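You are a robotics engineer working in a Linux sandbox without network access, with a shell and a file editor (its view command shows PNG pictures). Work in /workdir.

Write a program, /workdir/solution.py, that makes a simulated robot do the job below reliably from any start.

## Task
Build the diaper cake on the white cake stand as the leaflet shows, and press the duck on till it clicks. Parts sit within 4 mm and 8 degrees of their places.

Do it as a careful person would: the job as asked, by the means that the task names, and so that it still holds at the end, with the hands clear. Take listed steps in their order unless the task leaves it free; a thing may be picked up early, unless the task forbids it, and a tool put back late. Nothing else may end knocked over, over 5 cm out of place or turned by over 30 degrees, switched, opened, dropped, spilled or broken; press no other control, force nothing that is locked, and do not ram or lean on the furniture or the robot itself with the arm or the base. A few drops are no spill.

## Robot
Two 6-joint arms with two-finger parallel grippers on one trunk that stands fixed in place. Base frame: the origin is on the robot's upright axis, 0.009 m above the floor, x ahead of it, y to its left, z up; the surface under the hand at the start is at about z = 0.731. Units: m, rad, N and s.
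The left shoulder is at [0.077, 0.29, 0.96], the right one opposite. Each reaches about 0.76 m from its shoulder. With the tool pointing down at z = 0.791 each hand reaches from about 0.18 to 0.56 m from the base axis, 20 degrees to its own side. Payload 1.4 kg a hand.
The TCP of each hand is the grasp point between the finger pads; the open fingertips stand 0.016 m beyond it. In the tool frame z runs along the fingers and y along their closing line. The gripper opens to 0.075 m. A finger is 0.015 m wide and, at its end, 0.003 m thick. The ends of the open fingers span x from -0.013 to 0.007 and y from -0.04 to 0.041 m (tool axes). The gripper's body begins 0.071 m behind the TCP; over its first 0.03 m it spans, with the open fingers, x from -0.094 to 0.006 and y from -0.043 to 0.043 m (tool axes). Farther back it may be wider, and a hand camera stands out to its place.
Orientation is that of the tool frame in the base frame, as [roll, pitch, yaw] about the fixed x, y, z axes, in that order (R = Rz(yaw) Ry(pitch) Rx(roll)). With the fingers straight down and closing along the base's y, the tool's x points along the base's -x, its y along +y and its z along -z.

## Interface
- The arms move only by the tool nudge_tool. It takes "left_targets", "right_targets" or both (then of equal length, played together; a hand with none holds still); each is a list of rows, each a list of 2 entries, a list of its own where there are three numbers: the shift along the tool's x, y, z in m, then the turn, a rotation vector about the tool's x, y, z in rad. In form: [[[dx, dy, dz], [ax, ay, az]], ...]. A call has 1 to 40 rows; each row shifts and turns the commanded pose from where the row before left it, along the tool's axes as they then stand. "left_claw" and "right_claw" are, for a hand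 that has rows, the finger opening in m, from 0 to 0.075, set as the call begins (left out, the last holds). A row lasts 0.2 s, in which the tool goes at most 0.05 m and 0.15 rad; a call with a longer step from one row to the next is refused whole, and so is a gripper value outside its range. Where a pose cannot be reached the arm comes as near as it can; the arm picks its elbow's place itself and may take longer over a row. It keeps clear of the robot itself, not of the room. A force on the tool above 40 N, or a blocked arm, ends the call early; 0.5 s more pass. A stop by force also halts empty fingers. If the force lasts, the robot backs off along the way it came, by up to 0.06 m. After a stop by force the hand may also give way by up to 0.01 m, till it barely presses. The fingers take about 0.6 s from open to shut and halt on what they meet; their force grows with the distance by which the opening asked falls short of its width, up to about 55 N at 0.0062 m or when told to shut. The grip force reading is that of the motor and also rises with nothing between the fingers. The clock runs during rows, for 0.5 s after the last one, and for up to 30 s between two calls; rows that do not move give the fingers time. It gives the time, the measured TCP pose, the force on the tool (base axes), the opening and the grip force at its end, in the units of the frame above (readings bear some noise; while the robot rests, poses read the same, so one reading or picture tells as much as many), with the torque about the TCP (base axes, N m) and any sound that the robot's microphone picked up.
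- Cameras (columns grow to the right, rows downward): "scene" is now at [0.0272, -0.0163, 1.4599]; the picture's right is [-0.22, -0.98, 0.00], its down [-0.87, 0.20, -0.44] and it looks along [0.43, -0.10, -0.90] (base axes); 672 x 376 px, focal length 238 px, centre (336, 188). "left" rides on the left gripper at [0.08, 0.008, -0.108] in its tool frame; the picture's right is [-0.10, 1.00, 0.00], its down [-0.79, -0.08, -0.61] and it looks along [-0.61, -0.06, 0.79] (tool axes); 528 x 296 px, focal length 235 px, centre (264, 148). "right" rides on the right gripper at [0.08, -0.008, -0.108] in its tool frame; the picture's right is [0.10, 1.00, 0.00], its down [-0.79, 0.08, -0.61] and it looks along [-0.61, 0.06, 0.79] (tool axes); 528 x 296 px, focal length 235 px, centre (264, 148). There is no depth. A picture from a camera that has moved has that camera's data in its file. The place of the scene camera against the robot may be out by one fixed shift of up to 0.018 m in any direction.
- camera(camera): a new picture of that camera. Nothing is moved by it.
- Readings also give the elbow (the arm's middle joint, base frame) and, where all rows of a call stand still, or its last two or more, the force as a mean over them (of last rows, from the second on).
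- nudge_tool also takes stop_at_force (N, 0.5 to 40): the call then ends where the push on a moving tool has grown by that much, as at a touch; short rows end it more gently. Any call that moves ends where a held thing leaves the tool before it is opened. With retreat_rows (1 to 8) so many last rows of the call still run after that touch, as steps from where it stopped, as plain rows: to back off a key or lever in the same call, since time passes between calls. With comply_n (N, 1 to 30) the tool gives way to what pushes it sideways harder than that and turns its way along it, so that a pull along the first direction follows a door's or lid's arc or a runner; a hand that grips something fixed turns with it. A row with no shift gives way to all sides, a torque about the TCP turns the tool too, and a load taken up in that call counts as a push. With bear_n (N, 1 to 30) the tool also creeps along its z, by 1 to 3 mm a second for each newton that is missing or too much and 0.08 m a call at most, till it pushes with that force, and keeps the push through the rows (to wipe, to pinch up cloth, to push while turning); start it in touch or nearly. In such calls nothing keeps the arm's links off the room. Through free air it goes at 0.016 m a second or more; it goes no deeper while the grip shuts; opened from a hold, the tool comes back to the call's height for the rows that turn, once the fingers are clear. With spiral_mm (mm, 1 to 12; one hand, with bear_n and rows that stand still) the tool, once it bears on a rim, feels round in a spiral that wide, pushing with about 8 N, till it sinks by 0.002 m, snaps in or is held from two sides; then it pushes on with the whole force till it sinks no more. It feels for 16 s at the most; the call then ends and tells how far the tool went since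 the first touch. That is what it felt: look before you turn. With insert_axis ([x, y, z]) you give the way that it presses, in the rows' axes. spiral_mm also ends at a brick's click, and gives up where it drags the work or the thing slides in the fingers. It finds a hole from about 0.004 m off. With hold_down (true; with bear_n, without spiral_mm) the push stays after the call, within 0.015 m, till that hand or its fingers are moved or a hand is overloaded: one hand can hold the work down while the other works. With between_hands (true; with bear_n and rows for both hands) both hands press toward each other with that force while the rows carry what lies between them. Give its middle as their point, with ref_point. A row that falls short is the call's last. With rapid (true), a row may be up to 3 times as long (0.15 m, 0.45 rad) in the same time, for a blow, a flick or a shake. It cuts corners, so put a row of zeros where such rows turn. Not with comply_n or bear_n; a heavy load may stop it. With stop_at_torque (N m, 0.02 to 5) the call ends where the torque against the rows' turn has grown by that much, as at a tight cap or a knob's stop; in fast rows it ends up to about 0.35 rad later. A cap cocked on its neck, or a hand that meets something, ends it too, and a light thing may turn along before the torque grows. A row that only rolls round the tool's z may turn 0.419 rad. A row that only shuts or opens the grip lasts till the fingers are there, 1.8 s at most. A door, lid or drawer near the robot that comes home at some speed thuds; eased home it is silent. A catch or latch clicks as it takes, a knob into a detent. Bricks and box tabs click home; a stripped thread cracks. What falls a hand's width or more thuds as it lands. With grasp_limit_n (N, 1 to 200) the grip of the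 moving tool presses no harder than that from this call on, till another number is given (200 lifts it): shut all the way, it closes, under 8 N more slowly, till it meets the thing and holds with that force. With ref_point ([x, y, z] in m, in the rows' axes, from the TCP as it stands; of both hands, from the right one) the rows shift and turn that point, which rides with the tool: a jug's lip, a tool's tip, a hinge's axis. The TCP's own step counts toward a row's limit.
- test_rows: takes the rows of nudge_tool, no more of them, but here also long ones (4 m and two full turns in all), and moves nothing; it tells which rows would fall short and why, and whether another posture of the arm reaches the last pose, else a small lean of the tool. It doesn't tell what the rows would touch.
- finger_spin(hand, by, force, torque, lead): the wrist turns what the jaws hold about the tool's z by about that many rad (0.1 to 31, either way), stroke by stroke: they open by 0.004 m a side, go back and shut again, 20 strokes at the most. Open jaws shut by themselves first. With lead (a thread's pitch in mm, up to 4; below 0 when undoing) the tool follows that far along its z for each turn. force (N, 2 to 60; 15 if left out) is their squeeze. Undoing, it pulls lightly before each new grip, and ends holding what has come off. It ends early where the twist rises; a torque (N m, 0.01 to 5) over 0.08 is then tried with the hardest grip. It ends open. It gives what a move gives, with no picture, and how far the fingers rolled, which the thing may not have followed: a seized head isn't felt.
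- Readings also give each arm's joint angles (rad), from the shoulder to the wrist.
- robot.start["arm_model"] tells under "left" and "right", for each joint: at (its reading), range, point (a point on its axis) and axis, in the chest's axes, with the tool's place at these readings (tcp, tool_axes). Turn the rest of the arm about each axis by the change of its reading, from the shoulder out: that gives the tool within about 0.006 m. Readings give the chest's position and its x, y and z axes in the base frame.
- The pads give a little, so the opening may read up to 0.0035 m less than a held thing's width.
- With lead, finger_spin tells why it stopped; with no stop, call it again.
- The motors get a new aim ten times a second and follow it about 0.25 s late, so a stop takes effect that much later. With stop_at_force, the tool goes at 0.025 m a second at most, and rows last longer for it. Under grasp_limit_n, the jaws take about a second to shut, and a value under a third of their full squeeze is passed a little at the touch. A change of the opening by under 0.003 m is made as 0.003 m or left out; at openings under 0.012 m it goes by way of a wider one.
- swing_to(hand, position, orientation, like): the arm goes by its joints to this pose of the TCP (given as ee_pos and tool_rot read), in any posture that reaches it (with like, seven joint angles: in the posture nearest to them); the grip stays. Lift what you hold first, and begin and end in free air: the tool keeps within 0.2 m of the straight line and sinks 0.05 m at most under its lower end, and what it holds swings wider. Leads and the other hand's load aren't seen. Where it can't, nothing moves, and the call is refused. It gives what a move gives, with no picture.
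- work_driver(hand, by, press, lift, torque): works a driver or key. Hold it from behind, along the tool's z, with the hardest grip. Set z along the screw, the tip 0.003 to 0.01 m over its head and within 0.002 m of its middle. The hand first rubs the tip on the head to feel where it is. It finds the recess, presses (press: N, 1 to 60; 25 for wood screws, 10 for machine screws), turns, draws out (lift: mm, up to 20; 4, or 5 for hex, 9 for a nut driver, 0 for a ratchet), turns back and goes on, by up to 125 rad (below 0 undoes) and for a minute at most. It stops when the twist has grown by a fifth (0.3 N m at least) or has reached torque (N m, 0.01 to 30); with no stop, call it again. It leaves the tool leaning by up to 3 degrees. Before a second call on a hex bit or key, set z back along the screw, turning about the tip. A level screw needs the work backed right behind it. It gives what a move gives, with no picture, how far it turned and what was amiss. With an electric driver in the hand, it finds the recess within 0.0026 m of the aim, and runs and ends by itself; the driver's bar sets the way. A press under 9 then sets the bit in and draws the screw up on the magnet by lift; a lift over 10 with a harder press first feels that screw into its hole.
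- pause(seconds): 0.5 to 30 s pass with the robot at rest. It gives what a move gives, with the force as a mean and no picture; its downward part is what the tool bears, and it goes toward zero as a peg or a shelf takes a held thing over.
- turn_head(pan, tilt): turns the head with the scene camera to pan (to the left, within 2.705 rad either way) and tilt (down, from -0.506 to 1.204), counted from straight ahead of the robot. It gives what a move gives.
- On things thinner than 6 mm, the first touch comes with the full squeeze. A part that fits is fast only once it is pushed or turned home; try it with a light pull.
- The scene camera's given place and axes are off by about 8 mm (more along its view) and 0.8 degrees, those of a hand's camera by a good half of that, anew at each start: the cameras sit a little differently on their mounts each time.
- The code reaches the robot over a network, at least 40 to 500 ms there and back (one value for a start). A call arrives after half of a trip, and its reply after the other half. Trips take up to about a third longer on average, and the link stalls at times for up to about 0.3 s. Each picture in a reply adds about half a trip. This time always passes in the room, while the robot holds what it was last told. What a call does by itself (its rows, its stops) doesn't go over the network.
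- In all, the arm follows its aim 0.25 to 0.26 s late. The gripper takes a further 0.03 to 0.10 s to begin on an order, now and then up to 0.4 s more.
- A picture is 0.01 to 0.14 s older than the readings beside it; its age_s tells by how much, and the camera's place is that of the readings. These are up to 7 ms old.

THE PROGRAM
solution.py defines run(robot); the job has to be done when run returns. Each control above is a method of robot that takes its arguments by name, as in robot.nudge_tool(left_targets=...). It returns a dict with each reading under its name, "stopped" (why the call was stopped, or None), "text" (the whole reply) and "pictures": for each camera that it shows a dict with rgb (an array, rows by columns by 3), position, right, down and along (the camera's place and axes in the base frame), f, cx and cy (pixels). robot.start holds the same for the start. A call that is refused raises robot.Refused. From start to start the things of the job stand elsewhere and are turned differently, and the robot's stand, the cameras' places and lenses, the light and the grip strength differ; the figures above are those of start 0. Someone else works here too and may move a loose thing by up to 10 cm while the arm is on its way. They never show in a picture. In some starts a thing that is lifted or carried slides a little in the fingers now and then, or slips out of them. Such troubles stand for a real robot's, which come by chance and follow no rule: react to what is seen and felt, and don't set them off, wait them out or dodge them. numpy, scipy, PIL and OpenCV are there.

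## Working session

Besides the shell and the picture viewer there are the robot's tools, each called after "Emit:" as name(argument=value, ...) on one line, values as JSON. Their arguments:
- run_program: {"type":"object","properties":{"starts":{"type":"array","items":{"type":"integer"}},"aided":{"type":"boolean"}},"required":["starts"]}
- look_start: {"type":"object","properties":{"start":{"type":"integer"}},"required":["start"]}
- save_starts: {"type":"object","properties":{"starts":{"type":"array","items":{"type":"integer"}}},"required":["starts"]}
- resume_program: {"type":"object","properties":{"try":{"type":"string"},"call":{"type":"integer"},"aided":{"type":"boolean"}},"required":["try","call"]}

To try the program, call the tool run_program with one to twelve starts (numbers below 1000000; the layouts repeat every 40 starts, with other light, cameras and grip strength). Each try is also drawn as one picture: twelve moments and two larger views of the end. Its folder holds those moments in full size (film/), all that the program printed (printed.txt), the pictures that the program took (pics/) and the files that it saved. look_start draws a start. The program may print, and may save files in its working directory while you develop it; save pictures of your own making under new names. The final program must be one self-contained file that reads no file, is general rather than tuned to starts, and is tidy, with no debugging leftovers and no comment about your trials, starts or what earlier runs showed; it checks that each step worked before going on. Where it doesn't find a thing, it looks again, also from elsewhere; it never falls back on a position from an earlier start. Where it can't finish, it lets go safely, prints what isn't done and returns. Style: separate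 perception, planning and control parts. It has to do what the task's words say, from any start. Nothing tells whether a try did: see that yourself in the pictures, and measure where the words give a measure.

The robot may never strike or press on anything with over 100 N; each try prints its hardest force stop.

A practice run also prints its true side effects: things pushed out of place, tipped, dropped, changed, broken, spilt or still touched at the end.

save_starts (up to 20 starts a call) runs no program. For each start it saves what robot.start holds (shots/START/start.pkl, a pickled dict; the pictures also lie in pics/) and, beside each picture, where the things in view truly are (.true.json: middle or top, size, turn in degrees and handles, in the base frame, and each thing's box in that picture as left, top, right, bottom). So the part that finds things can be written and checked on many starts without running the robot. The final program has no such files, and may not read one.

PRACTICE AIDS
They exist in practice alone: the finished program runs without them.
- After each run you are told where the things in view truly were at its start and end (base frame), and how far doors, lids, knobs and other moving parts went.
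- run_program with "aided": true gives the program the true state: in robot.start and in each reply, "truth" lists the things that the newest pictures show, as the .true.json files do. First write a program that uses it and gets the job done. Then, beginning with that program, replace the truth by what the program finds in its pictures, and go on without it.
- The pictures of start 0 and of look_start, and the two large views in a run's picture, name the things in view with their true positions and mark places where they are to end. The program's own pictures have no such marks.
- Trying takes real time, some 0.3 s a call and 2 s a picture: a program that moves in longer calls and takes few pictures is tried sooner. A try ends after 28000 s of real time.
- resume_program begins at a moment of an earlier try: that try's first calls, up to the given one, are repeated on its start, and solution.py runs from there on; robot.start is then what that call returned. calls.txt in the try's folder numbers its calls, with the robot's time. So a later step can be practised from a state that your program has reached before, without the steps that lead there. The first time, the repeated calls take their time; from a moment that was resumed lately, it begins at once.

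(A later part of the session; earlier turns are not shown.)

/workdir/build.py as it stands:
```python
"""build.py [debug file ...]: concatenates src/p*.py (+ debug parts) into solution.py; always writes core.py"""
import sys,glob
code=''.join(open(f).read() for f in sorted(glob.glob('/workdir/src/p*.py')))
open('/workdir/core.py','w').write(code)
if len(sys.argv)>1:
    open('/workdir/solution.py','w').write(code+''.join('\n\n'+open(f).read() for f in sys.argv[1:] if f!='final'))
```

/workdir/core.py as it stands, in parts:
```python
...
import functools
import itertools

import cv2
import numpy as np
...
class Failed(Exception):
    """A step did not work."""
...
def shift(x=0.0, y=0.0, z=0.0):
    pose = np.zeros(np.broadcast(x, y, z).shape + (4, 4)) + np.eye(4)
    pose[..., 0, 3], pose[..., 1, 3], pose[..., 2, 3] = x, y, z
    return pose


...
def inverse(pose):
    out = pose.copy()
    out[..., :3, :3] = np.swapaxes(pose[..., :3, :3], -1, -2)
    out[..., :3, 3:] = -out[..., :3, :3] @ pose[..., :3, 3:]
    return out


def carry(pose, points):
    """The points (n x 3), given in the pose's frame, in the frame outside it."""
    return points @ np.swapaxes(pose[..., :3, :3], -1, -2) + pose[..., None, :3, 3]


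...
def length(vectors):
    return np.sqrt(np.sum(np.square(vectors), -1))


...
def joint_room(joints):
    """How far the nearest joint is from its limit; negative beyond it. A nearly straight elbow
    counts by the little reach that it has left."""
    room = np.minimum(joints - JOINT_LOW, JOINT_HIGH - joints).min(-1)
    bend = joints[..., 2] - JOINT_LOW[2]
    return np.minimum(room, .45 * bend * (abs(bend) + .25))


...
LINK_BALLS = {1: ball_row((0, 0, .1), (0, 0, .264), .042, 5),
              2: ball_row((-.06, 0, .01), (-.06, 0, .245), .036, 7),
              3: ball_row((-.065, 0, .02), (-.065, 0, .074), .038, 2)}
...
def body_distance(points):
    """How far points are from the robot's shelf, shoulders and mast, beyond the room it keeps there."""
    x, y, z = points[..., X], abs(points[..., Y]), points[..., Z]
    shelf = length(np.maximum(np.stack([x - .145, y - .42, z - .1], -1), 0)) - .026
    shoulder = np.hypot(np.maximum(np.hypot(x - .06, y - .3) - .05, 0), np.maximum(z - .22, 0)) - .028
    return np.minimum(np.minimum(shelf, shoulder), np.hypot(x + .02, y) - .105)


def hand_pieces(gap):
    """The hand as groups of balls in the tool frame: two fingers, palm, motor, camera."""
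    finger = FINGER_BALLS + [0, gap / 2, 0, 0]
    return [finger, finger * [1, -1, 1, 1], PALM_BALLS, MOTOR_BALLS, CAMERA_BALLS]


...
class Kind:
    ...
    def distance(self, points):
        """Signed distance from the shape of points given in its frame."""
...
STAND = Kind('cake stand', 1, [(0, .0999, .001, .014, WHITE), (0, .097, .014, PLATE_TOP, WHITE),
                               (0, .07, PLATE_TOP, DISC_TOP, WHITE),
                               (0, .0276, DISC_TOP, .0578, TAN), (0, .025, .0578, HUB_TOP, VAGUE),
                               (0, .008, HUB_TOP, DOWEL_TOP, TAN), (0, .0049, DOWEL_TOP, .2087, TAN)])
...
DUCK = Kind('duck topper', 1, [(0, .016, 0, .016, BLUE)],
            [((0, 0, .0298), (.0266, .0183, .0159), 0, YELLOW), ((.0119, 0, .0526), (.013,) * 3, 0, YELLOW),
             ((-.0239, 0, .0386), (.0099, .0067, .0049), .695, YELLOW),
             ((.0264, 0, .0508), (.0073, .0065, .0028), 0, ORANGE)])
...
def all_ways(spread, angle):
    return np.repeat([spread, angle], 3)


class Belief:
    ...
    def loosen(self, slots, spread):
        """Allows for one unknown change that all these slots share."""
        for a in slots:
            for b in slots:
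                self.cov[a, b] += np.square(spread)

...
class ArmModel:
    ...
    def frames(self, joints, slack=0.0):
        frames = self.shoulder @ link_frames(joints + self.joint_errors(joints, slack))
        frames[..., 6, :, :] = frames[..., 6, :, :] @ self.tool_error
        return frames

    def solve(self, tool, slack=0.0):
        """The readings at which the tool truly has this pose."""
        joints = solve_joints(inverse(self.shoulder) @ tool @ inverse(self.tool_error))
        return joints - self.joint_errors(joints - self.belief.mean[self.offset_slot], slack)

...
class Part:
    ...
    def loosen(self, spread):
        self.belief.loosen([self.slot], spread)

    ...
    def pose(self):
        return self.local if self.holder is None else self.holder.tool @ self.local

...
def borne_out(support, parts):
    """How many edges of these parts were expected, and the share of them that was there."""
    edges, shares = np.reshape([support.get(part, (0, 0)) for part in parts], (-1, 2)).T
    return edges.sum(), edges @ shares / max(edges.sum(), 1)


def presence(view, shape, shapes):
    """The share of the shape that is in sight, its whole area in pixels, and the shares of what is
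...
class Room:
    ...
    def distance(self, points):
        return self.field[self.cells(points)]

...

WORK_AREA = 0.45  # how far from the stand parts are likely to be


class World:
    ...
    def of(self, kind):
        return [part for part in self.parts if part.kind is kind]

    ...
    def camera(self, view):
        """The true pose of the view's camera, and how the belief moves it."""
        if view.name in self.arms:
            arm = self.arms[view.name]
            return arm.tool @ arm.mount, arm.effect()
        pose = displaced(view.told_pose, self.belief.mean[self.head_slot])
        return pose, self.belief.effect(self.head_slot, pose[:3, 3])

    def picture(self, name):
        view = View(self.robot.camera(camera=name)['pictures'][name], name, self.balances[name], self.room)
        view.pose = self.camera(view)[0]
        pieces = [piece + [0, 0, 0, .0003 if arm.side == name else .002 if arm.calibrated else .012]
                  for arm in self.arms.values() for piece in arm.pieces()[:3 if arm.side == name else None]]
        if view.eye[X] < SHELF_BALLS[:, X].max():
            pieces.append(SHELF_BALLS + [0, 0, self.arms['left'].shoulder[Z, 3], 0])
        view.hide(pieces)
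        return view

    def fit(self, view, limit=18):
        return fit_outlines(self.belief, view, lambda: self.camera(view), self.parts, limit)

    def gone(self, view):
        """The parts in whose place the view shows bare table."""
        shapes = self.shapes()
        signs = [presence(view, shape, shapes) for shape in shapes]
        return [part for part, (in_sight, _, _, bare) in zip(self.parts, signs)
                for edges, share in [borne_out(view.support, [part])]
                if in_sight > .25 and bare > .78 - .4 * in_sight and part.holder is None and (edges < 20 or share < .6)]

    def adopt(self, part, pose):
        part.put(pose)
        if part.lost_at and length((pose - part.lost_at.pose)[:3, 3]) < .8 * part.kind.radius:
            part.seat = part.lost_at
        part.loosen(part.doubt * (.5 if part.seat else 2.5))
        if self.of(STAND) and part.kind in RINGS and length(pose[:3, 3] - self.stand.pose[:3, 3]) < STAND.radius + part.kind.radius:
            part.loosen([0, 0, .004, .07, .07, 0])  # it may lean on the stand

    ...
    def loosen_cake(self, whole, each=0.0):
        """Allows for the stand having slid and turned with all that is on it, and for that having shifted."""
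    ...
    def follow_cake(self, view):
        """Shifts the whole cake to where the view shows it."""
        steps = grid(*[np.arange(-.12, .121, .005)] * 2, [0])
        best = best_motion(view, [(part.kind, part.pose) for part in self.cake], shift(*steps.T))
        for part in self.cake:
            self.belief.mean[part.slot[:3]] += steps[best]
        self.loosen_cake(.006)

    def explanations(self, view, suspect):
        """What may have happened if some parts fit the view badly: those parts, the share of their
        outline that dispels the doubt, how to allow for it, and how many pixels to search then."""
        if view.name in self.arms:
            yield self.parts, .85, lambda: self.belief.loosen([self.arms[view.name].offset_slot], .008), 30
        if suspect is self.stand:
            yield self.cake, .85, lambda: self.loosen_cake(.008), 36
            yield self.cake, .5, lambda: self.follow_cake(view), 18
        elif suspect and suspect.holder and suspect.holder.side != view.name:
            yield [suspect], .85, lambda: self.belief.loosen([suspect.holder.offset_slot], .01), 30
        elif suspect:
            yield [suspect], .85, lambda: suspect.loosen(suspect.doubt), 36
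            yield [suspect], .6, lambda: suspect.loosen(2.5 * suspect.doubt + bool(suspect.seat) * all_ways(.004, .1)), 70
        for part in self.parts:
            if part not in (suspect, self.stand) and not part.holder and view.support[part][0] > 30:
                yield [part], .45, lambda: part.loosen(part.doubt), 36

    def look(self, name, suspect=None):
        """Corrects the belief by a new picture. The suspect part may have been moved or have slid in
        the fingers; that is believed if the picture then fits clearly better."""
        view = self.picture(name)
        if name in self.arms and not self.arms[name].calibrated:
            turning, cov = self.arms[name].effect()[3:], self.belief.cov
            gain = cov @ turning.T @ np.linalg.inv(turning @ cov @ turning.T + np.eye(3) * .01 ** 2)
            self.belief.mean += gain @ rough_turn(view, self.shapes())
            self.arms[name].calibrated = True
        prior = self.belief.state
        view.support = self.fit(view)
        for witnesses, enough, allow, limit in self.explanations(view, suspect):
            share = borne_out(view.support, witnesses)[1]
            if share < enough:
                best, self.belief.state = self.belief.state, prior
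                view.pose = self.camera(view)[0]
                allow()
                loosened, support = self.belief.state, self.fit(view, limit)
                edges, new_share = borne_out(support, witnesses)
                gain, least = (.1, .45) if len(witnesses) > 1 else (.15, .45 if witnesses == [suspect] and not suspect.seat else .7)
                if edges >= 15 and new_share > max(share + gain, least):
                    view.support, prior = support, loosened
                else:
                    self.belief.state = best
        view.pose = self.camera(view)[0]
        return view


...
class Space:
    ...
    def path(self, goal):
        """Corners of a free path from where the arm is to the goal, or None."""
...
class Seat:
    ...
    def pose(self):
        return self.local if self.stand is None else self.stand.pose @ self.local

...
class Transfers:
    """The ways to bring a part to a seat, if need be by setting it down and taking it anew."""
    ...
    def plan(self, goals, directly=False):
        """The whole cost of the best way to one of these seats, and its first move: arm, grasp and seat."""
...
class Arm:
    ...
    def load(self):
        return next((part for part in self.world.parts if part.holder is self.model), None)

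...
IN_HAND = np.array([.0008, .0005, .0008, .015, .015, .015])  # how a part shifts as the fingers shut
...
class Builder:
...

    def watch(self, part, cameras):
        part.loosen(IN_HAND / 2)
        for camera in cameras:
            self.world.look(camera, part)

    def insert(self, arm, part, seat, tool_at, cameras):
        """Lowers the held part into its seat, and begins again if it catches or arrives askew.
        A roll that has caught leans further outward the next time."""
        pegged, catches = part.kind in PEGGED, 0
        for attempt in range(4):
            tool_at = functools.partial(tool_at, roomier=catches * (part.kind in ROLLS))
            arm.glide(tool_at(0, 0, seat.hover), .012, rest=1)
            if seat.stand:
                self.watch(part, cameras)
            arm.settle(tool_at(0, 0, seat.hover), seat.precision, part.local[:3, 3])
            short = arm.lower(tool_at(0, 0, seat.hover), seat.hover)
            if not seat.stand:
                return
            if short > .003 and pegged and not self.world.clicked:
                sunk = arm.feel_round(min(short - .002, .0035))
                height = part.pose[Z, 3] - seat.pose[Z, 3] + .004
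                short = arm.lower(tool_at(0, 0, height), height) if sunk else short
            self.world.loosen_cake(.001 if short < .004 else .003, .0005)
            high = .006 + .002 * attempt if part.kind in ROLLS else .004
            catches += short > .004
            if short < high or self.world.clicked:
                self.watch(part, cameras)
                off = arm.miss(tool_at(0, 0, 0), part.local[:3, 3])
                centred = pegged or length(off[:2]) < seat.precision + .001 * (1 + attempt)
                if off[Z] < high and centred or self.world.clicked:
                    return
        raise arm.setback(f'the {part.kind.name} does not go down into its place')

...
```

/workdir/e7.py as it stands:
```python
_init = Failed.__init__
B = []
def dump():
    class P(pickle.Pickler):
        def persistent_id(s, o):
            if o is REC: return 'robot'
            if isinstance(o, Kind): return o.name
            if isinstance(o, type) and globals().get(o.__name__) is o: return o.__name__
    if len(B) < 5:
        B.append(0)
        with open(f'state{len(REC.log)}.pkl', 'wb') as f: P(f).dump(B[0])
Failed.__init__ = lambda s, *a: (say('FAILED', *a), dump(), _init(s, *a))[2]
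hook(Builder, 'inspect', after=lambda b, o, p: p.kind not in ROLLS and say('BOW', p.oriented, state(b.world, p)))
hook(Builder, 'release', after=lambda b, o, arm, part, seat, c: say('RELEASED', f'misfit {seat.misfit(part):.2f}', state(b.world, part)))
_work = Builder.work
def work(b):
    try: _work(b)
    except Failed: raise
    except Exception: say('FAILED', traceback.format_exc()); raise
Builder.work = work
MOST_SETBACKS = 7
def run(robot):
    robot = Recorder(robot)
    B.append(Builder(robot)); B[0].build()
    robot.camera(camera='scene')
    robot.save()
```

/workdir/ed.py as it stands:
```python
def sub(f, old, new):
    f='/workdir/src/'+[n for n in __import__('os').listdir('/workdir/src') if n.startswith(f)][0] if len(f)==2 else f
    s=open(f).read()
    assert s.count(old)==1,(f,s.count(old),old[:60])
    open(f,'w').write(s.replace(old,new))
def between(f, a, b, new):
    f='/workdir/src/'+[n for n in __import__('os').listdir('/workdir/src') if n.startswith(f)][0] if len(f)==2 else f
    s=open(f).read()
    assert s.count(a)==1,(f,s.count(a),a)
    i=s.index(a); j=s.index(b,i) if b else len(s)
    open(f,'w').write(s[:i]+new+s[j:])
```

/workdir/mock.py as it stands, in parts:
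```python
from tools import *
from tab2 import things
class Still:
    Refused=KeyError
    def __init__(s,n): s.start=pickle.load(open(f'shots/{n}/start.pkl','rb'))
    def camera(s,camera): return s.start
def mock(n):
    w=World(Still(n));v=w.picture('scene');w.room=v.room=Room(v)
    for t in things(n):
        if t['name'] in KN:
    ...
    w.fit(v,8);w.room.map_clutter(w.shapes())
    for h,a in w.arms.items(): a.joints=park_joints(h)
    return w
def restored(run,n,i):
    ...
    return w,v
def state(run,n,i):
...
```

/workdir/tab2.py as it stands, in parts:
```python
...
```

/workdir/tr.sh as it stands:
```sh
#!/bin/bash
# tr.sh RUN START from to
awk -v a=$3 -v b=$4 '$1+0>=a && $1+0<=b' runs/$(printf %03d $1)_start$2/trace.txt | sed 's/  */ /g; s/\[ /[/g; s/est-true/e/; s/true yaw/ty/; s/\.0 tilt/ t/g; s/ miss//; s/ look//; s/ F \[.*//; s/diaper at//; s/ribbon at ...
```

```bash
cd /workdir && python - <<'EOF'
import sys; sys.path.insert(0,'/workdir')
from ed import *
between('p2','    def explanations(self','    def look(self','''    def explanations(self, view, suspect):
        """What may have happened if some parts fit the view badly, the likeliest first."""
        if view.name in self.arms:
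            yield Explanation(self.parts, lambda: self.belief.loosen([self.arms[view.name].offset_slot], .008), reach=30)
        if suspect is self.stand:
            if borne_out(view.support, self.cake)[0] > 40:
                yield Explanation(self.cake, lambda: self.loosen_cake(.008), least_edges=30, least_share=.6)
                yield Explanation(self.cake, lambda: self.follow_cake(view), .5, 18, least_edges=60, least_share=.75)
        elif suspect and suspect.holder and suspect.holder.side != view.name:
            yield Explanation([suspect], lambda: self.belief.loosen([suspect.holder.offset_slot], .01), reach=30)
        elif suspect:
            least, far = (.7, all_ways(.004, .1)) if suspect.seat else (.45, 0)
            yield Explanation([suspect], lambda: suspect.loosen(suspect.doubt), least_share=least)
            yield Explanation([suspect], lambda: suspect.loosen(2.5 * suspect.doubt + far), .6, 70, least_share=least)
        for part in self.parts:
            if part not in (suspect, self.stand) and not part.holder and view.support[part][0] > 30:
                yield Explanation([part], lambda: part.loosen(part.doubt), .45, least_share=.7)

''')
between('p2','        for witnesses, enough, allow, limit in','        view.pose = self.camera(view)[0]\n        return view','''        for witnesses, allow, needless, reach, least_edges, least_share in self.explanations(view, suspect):
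            share = borne_out(view.support, witnesses)[1]
            if share < needless:
                best, self.belief.state = self.belief.state, prior
                view.pose = self.camera(view)[0]
                allow()
                loosened, support = self.belief.state, self.fit(view, reach)
                edges, new_share = borne_out(support, witnesses)
                if edges >= least_edges and new_share > max(share + (.1 if witnesses[1:] else .15), least_share):
                    view.support, prior = support, loosened
                else:
                    self.belief.state = best
''')
sub('p2','''WORK_AREA = 0.45  # how far from the stand parts are likely to be

''','''class Explanation(NamedTuple):
    """Something that may have happened unnoticed, and what it takes to believe it."""
    witnesses: list  # the parts whose outlines tell of it
    allow: Callable  # loosens the belief accordingly
    needless: float = 0.85  # the share of those outlines with which it is not even tried
    reach: int = 36  # how many pixels away the outlines are then looked for
    least_edges: int = 15
    least_share: float = 0.45


WORK_AREA = 0.45  # how far from the stand parts are likely to be

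''')
sub('p0','import itertools\n','import itertools\nfrom typing import Callable, NamedTuple\n')
between('p2','    def gone(self, view):','    def adopt(self','''    def gone(self, view):
        """The parts in whose place the view shows bare table. A laden stand is never given up."""
        shapes, gone = self.shapes(), []
        for part, shape in zip(self.parts, shapes):
            (in_sight, _, _, bare), (edges, share) = presence(view, shape, shapes), borne_out(view.support, [part])
            if in_sight > .25 and bare > .78 - .4 * in_sight and (edges < 20 or share < .6):
                gone.append(part)
        return [part for part in gone if not part.holder and (part is not self.stand or len(self.cake) == 1)]

''')
sub('p2','        if part.lost_at and length(','        if self.of(STAND) and part.lost_at and length(')
between('p5','    def watch(self','    def insert(self','''    def watch(self, part, cameras):
        """Sees how the held part lies in the hand and where the cake is below it."""
        part.loosen(IN_HAND / 2)
        edges, shares = np.transpose([borne_out(self.world.look(camera, part).support, self.world.cake) for camera in cameras])
        if edges.sum() > 150 and edges @ shares < .35 * edges.sum():
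            raise Failed('the cake is no longer where it was')

''')
EOF
python build.py dbg.py e7.py && python -c "import solution"; grep -nE "FAILED|PICK.*duck|RELEASED.*duck" runs/025_start109/trace.txt | cut -c1-150; ./tr.sh 25 82 28 50 | cut -c1-150 | head -20
```

```text
575:651 PICK right duck topper [ 364. -492.   17.] pitch 17 q [-0.5  0.9  1.4  1.   0.1 -0.6] t=1257 cpu=114
596:670 RELEASED misfit 0.69 duck t at [ -19.5 -325.7   17. ] yaw 106 tilt 105.9 est-true [ 2.5 -2.7  1. ] true yaw 106.0 tilt 107
597:670 FAILED the duck topper did not lie well in the hand
601:672 PICK right duck topper [ 361. -492.   17.] pitch 17 q [-0.5  0.9  1.5  1.   0.1 -0.7] t=1277 cpu=114
622:695 RELEASED misfit 0.56 duck t at [ -19.6 -323.5   17. ] yaw 110 tilt 105.9 est-true [ 3.4 -1.5  1. ] true yaw 109.0 tilt 107
623:695 FAILED the duck topper did not lie well in the hand
627:697 PICK right duck topper [ 361. -490.   17.] pitch 17 q [-0.5  0.9  1.5  1.   0.1 -0.7] t=1303 cpu=115
659:733 RELEASED misfit 0.15 duck t at [ -0.2  -0.1 233. ] yaw 71 tilt 0.0 est-true [-0.2 -0.1 -0. ] true yaw 70.0 tilt 0
28 left all 352 0.99 
28 BOW True  [137.3 294. 22.9] yaw -37 tilt 0.0 e [-0.6 0.6 -0.1] ty -37 t 0
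28 PICK left ribbon band [669. 170. 23.] pitch 42 q [-0.3 1.1 0.9 0.7 -0.7 -1. ] t=312 cpu=52
30 scene all 810 0.92 part 53 0.17  [138.7 294.2 22.9] yaw -37 tilt 0.0 e [-18.1 -64.2 -0.1] ty -36 t 0
30 GONE [('ribbon band', [0.67, 0.17, 0.02], [0.35, 1039.23, 0.13, 0.75])]
30 FAILED the ribbon band is no longer where it was
32 scene all 775 0.98 
32 scene all 0 0.00 
34 left all 344 0.99 part 243 0.99  [156.1 359.1 22.9] yaw 22 tilt 0.0 e [-0.6 0.7 -0.1] ty -36 t 0
34 BOW True  [156.1 359.1 22.9] yaw -36 tilt 0.0 e [-0.6 0.7 -0.1] ty -36 t 0
34 PICK left ribbon band [687. 235. 23.] pitch 42 q [-0.2 1.1 1. 0.7 -0.7 -0.9] t=338 cpu=53
36 scene all 841 0.97 part 65 0.88  [156.5 358.9 22.9] yaw -36 tilt 0.0 e [-0.3 0.4 -0.1] ty -36 t 0
37 left all 262 0.98 part 227 1.00  [156.2 359.1 22.9] yaw -36 tilt 0.0 e [-0.5 0.7 -0.1] ty -36 t 0
38 glide [-0.1 -1.1 1.3] z 64
38 settle [-0.1 -1.1 1.3]
39 glide [0. -1. 1.7] z 54
40 glide [-0.9 -0.7 -1. ] z 44
41 glide [-2.8 0.4 -2.8] z 39
42 glide [0.4 0.2 0.1] z 36
42 settle [0.4 0.2 0.1]
```

```bash
cd /workdir && ./tr.sh 25 109 651 715 | grep -v glide | cut -c1-130
```

```text
651 right all 365 0.91 part 21 0.71  [-29.4 -13.7 152.2] yaw -75 tilt 0.0 e [-1.4 -1.7 0.2] ty 3 t 0
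651 BOW True  [-17.1 -325.1 17. ] yaw 101 tilt 105.9 e [2.9 -1.1 1. ] ty 100 t 107
651 PICK right duck topper [364. -492. 17.] pitch 17 q [-0.5 0.9 1.4 1. 0.1 -0.6] t=1257 cpu=114
653 scene all 393 0.93 part 59 0.93  [-16.8 -325.6 17. ] yaw 101 tilt 105.9 e [3.2 -1.6 1. ] ty 100 t 107
654 right all 276 0.96 part 151 0.98  [-17.2 -326.2 17. ] yaw 101 tilt 105.9 e [2.8 -2.2 1. ] ty 100 t 107
655 settle [-0.5 0.8 -0.8]
659 settle [1.3 -0. -0. ]
660 grip (0, 20) 0.0517 18.1
662 right all 205 0.97 part 117 0.99  [-18. -326.7 44.8] yaw 106 tilt 109.3 e [3. -2.7 0.8] ty 105 t 109
667 grip (np.float64(0.09),) 0.0747 0.0
670 right all 270 0.97 part 151 0.99  [-19.5 -325.7 17. ] yaw 106 tilt 105.9 e [2.5 -2.7 1. ] ty 106 t 107
670 RELEASED misfit 0.69  [-19.5 -325.7 17. ] yaw 106 tilt 105.9 e [2.5 -2.7 1. ] ty 106 t 107
670 FAILED the duck topper did not lie well in the hand
672 scene all 405 0.94 part 71 0.94  [-19.2 -325.6 17. ] yaw 106 tilt 105.9 e [2.8 -2.6 1. ] ty 106 t 107
672 scene all 0 0.00 
672 BOW True  [-19.1 -325.5 17. ] yaw 106 tilt 105.9 e [2.9 -2.5 1. ] ty 106 t 107
672 PICK right duck topper [361. -492. 17.] pitch 17 q [-0.5 0.9 1.5 1. 0.1 -0.7] t=1277 cpu=114
674 scene all 386 0.93 part 53 0.94  [-18.6 -324.9 17. ] yaw 106 tilt 105.9 e [3.4 -1.9 1. ] ty 106 t 107
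675 right all 266 0.96 part 150 0.99  [-18.9 -325.3 17. ] yaw 106 tilt 105.9 e [3.1 -2.3 1. ] ty 106 t 107
679 settle [-0.3 0.1 0.3]
684 settle [1.1 -0.7 -0.2]
685 grip (0, 20) 0.0517 17.5
687 right all 190 0.98 part 120 0.99  [-19. -325.8 44.5] yaw 110 tilt 108.8 e [3. -1.8 0.5] ty 109 t 109
692 grip (np.float64(0.09),) 0.0747 0.0
695 right all 267 0.97 part 153 1.00  [-19.6 -323.5 17. ] yaw 110 tilt 105.9 e [3.4 -1.5 1. ] ty 109 t 107
695 RELEASED misfit 0.56  [-19.6 -323.5 17. ] yaw 110 tilt 105.9 e [3.4 -1.5 1. ] ty 109 t 107
695 FAILED the duck topper did not lie well in the hand
697 scene all 401 0.93 part 71 0.94  [-19.5 -323.4 17. ] yaw 110 tilt 105.9 e [3.5 -1.4 1. ] ty 109 t 107
697 scene all 0 0.00 
697 BOW True  [-19.5 -323.4 17. ] yaw 110 tilt 105.9 e [3.5 -1.4 1. ] ty 109 t 107
697 PICK right duck topper [361. -490. 17.] pitch 17 q [-0.5 0.9 1.5 1. 0.1 -0.7] t=1303 cpu=115
699 scene all 379 0.93 part 50 0.92  [-19.2 -323.3 17. ] yaw 110 tilt 105.9 e [3.8 -1.3 1. ] ty 109 t 107
700 right all 258 0.98 part 151 1.00  [-19.6 -323.4 17. ] yaw 110 tilt 105.9 e [3.4 -1.4 1. ] ty 109 t 107
702 settle [0.8 -0.6 0.7]
708 settle [-1.2 0.2 -0. ]
709 grip (0, 20) 0.0522 18.5
711 right all 202 0.99 part 125 0.98  [-19.5 -322.3 47. ] yaw 113 tilt 107.6 e [4.5 -1.3 -0. ] ty 112 t 107
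711 PLACE cake [0. 0. 200.2] yaw 72
715 scene all 67 0.97 part 14 0.93  [0.9 -3.5 267.4] yaw 70 tilt 0.3 e [0.9 0.5 0.4] ty 70 t 0
```

```bash
cd /workdir && cat > t_h.py <<'EOF'
from mock import *
b=state(25,109,670);w=b.world;m=w.arms['right'];duck=w.of(DUCK)[0];seat=b.seats[DUCK][0]
log,L=pickle.load(open('runs/025_start109/log.pkl','rb'))
def show(tag,hold):
    q=m.solve(seat.pose@inverse(hold));qa=m.solve(shift(*seat.approach)@seat.pose@inverse(hold));F=m.frames(q);out=[]
    for name,fr,bb in [(f'link{i}',F[i],x) for i,x in LINK_BALLS.items()]+[(n,F[6],x) for n,x in zip('f1 f2 palm motor cam'.split(),hand_pieces(.072))]:
        d=[((p.kind.distance(carry(inverse(p.pose)@fr,bb[:,:3]))-bb[:,3]).min(),p.kind.name[:7]) for p in w.parts if p is not duck]+[((body_distance(carry(fr,bb[:,:3]))-bb[:,3]).min(),'body')]
        out.append(f'{name} {min(d)[0]*1e3:.0f} {min(d)[1]}')
    print(tag,q,joint_room(q).round(3),joint_room(qa).round(3),'; '.join(out[1:]))
c,side,g,t=Transfers(w,duck).plan([seat]);print(c,t.stand is not None);show('plan',inverse(g))
for i in (662,687,711):
    l=[l for l in L if l[0]==i][0];P=[P for k,P in l[4] if k=='duck topper'][0]
    show(i,m.mount@inverse(l[2])@P)
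EOF
python t_h.py
```

```text
3.4704899587595044 True
plan [ 0.86  0.1   2.74 -1.29  1.19  0.07] 0.244 0.304 link2 71 body; link3 110 body; f1 21 terry r; f2 21 terry r; palm 37 terry r; motor 70 terry r; cam 44 diaper 
662 [ 0.87  0.27  2.76 -1.69  1.23 -0.04] -0.161 0.047 link2 66 body; link3 95 body; f1 24 terry r; f2 14 terry r; palm 33 terry r; motor 67 terry r; cam 35 diaper 
687 [ 0.86  0.26  2.74 -1.63  1.25 -0.03] -0.104 0.099 link2 71 body; link3 102 body; f1 23 terry r; f2 14 terry r; palm 31 terry r; motor 66 terry r; cam 34 diaper 
711 [ 0.86  0.17  2.76 -1.47  1.2   0.03] 0.064 0.275 link2 65 body; link3 107 body; f1 20 terry r; f2 16 terry r; palm 34 terry r; motor 68 terry r; cam 39 diaper 
```

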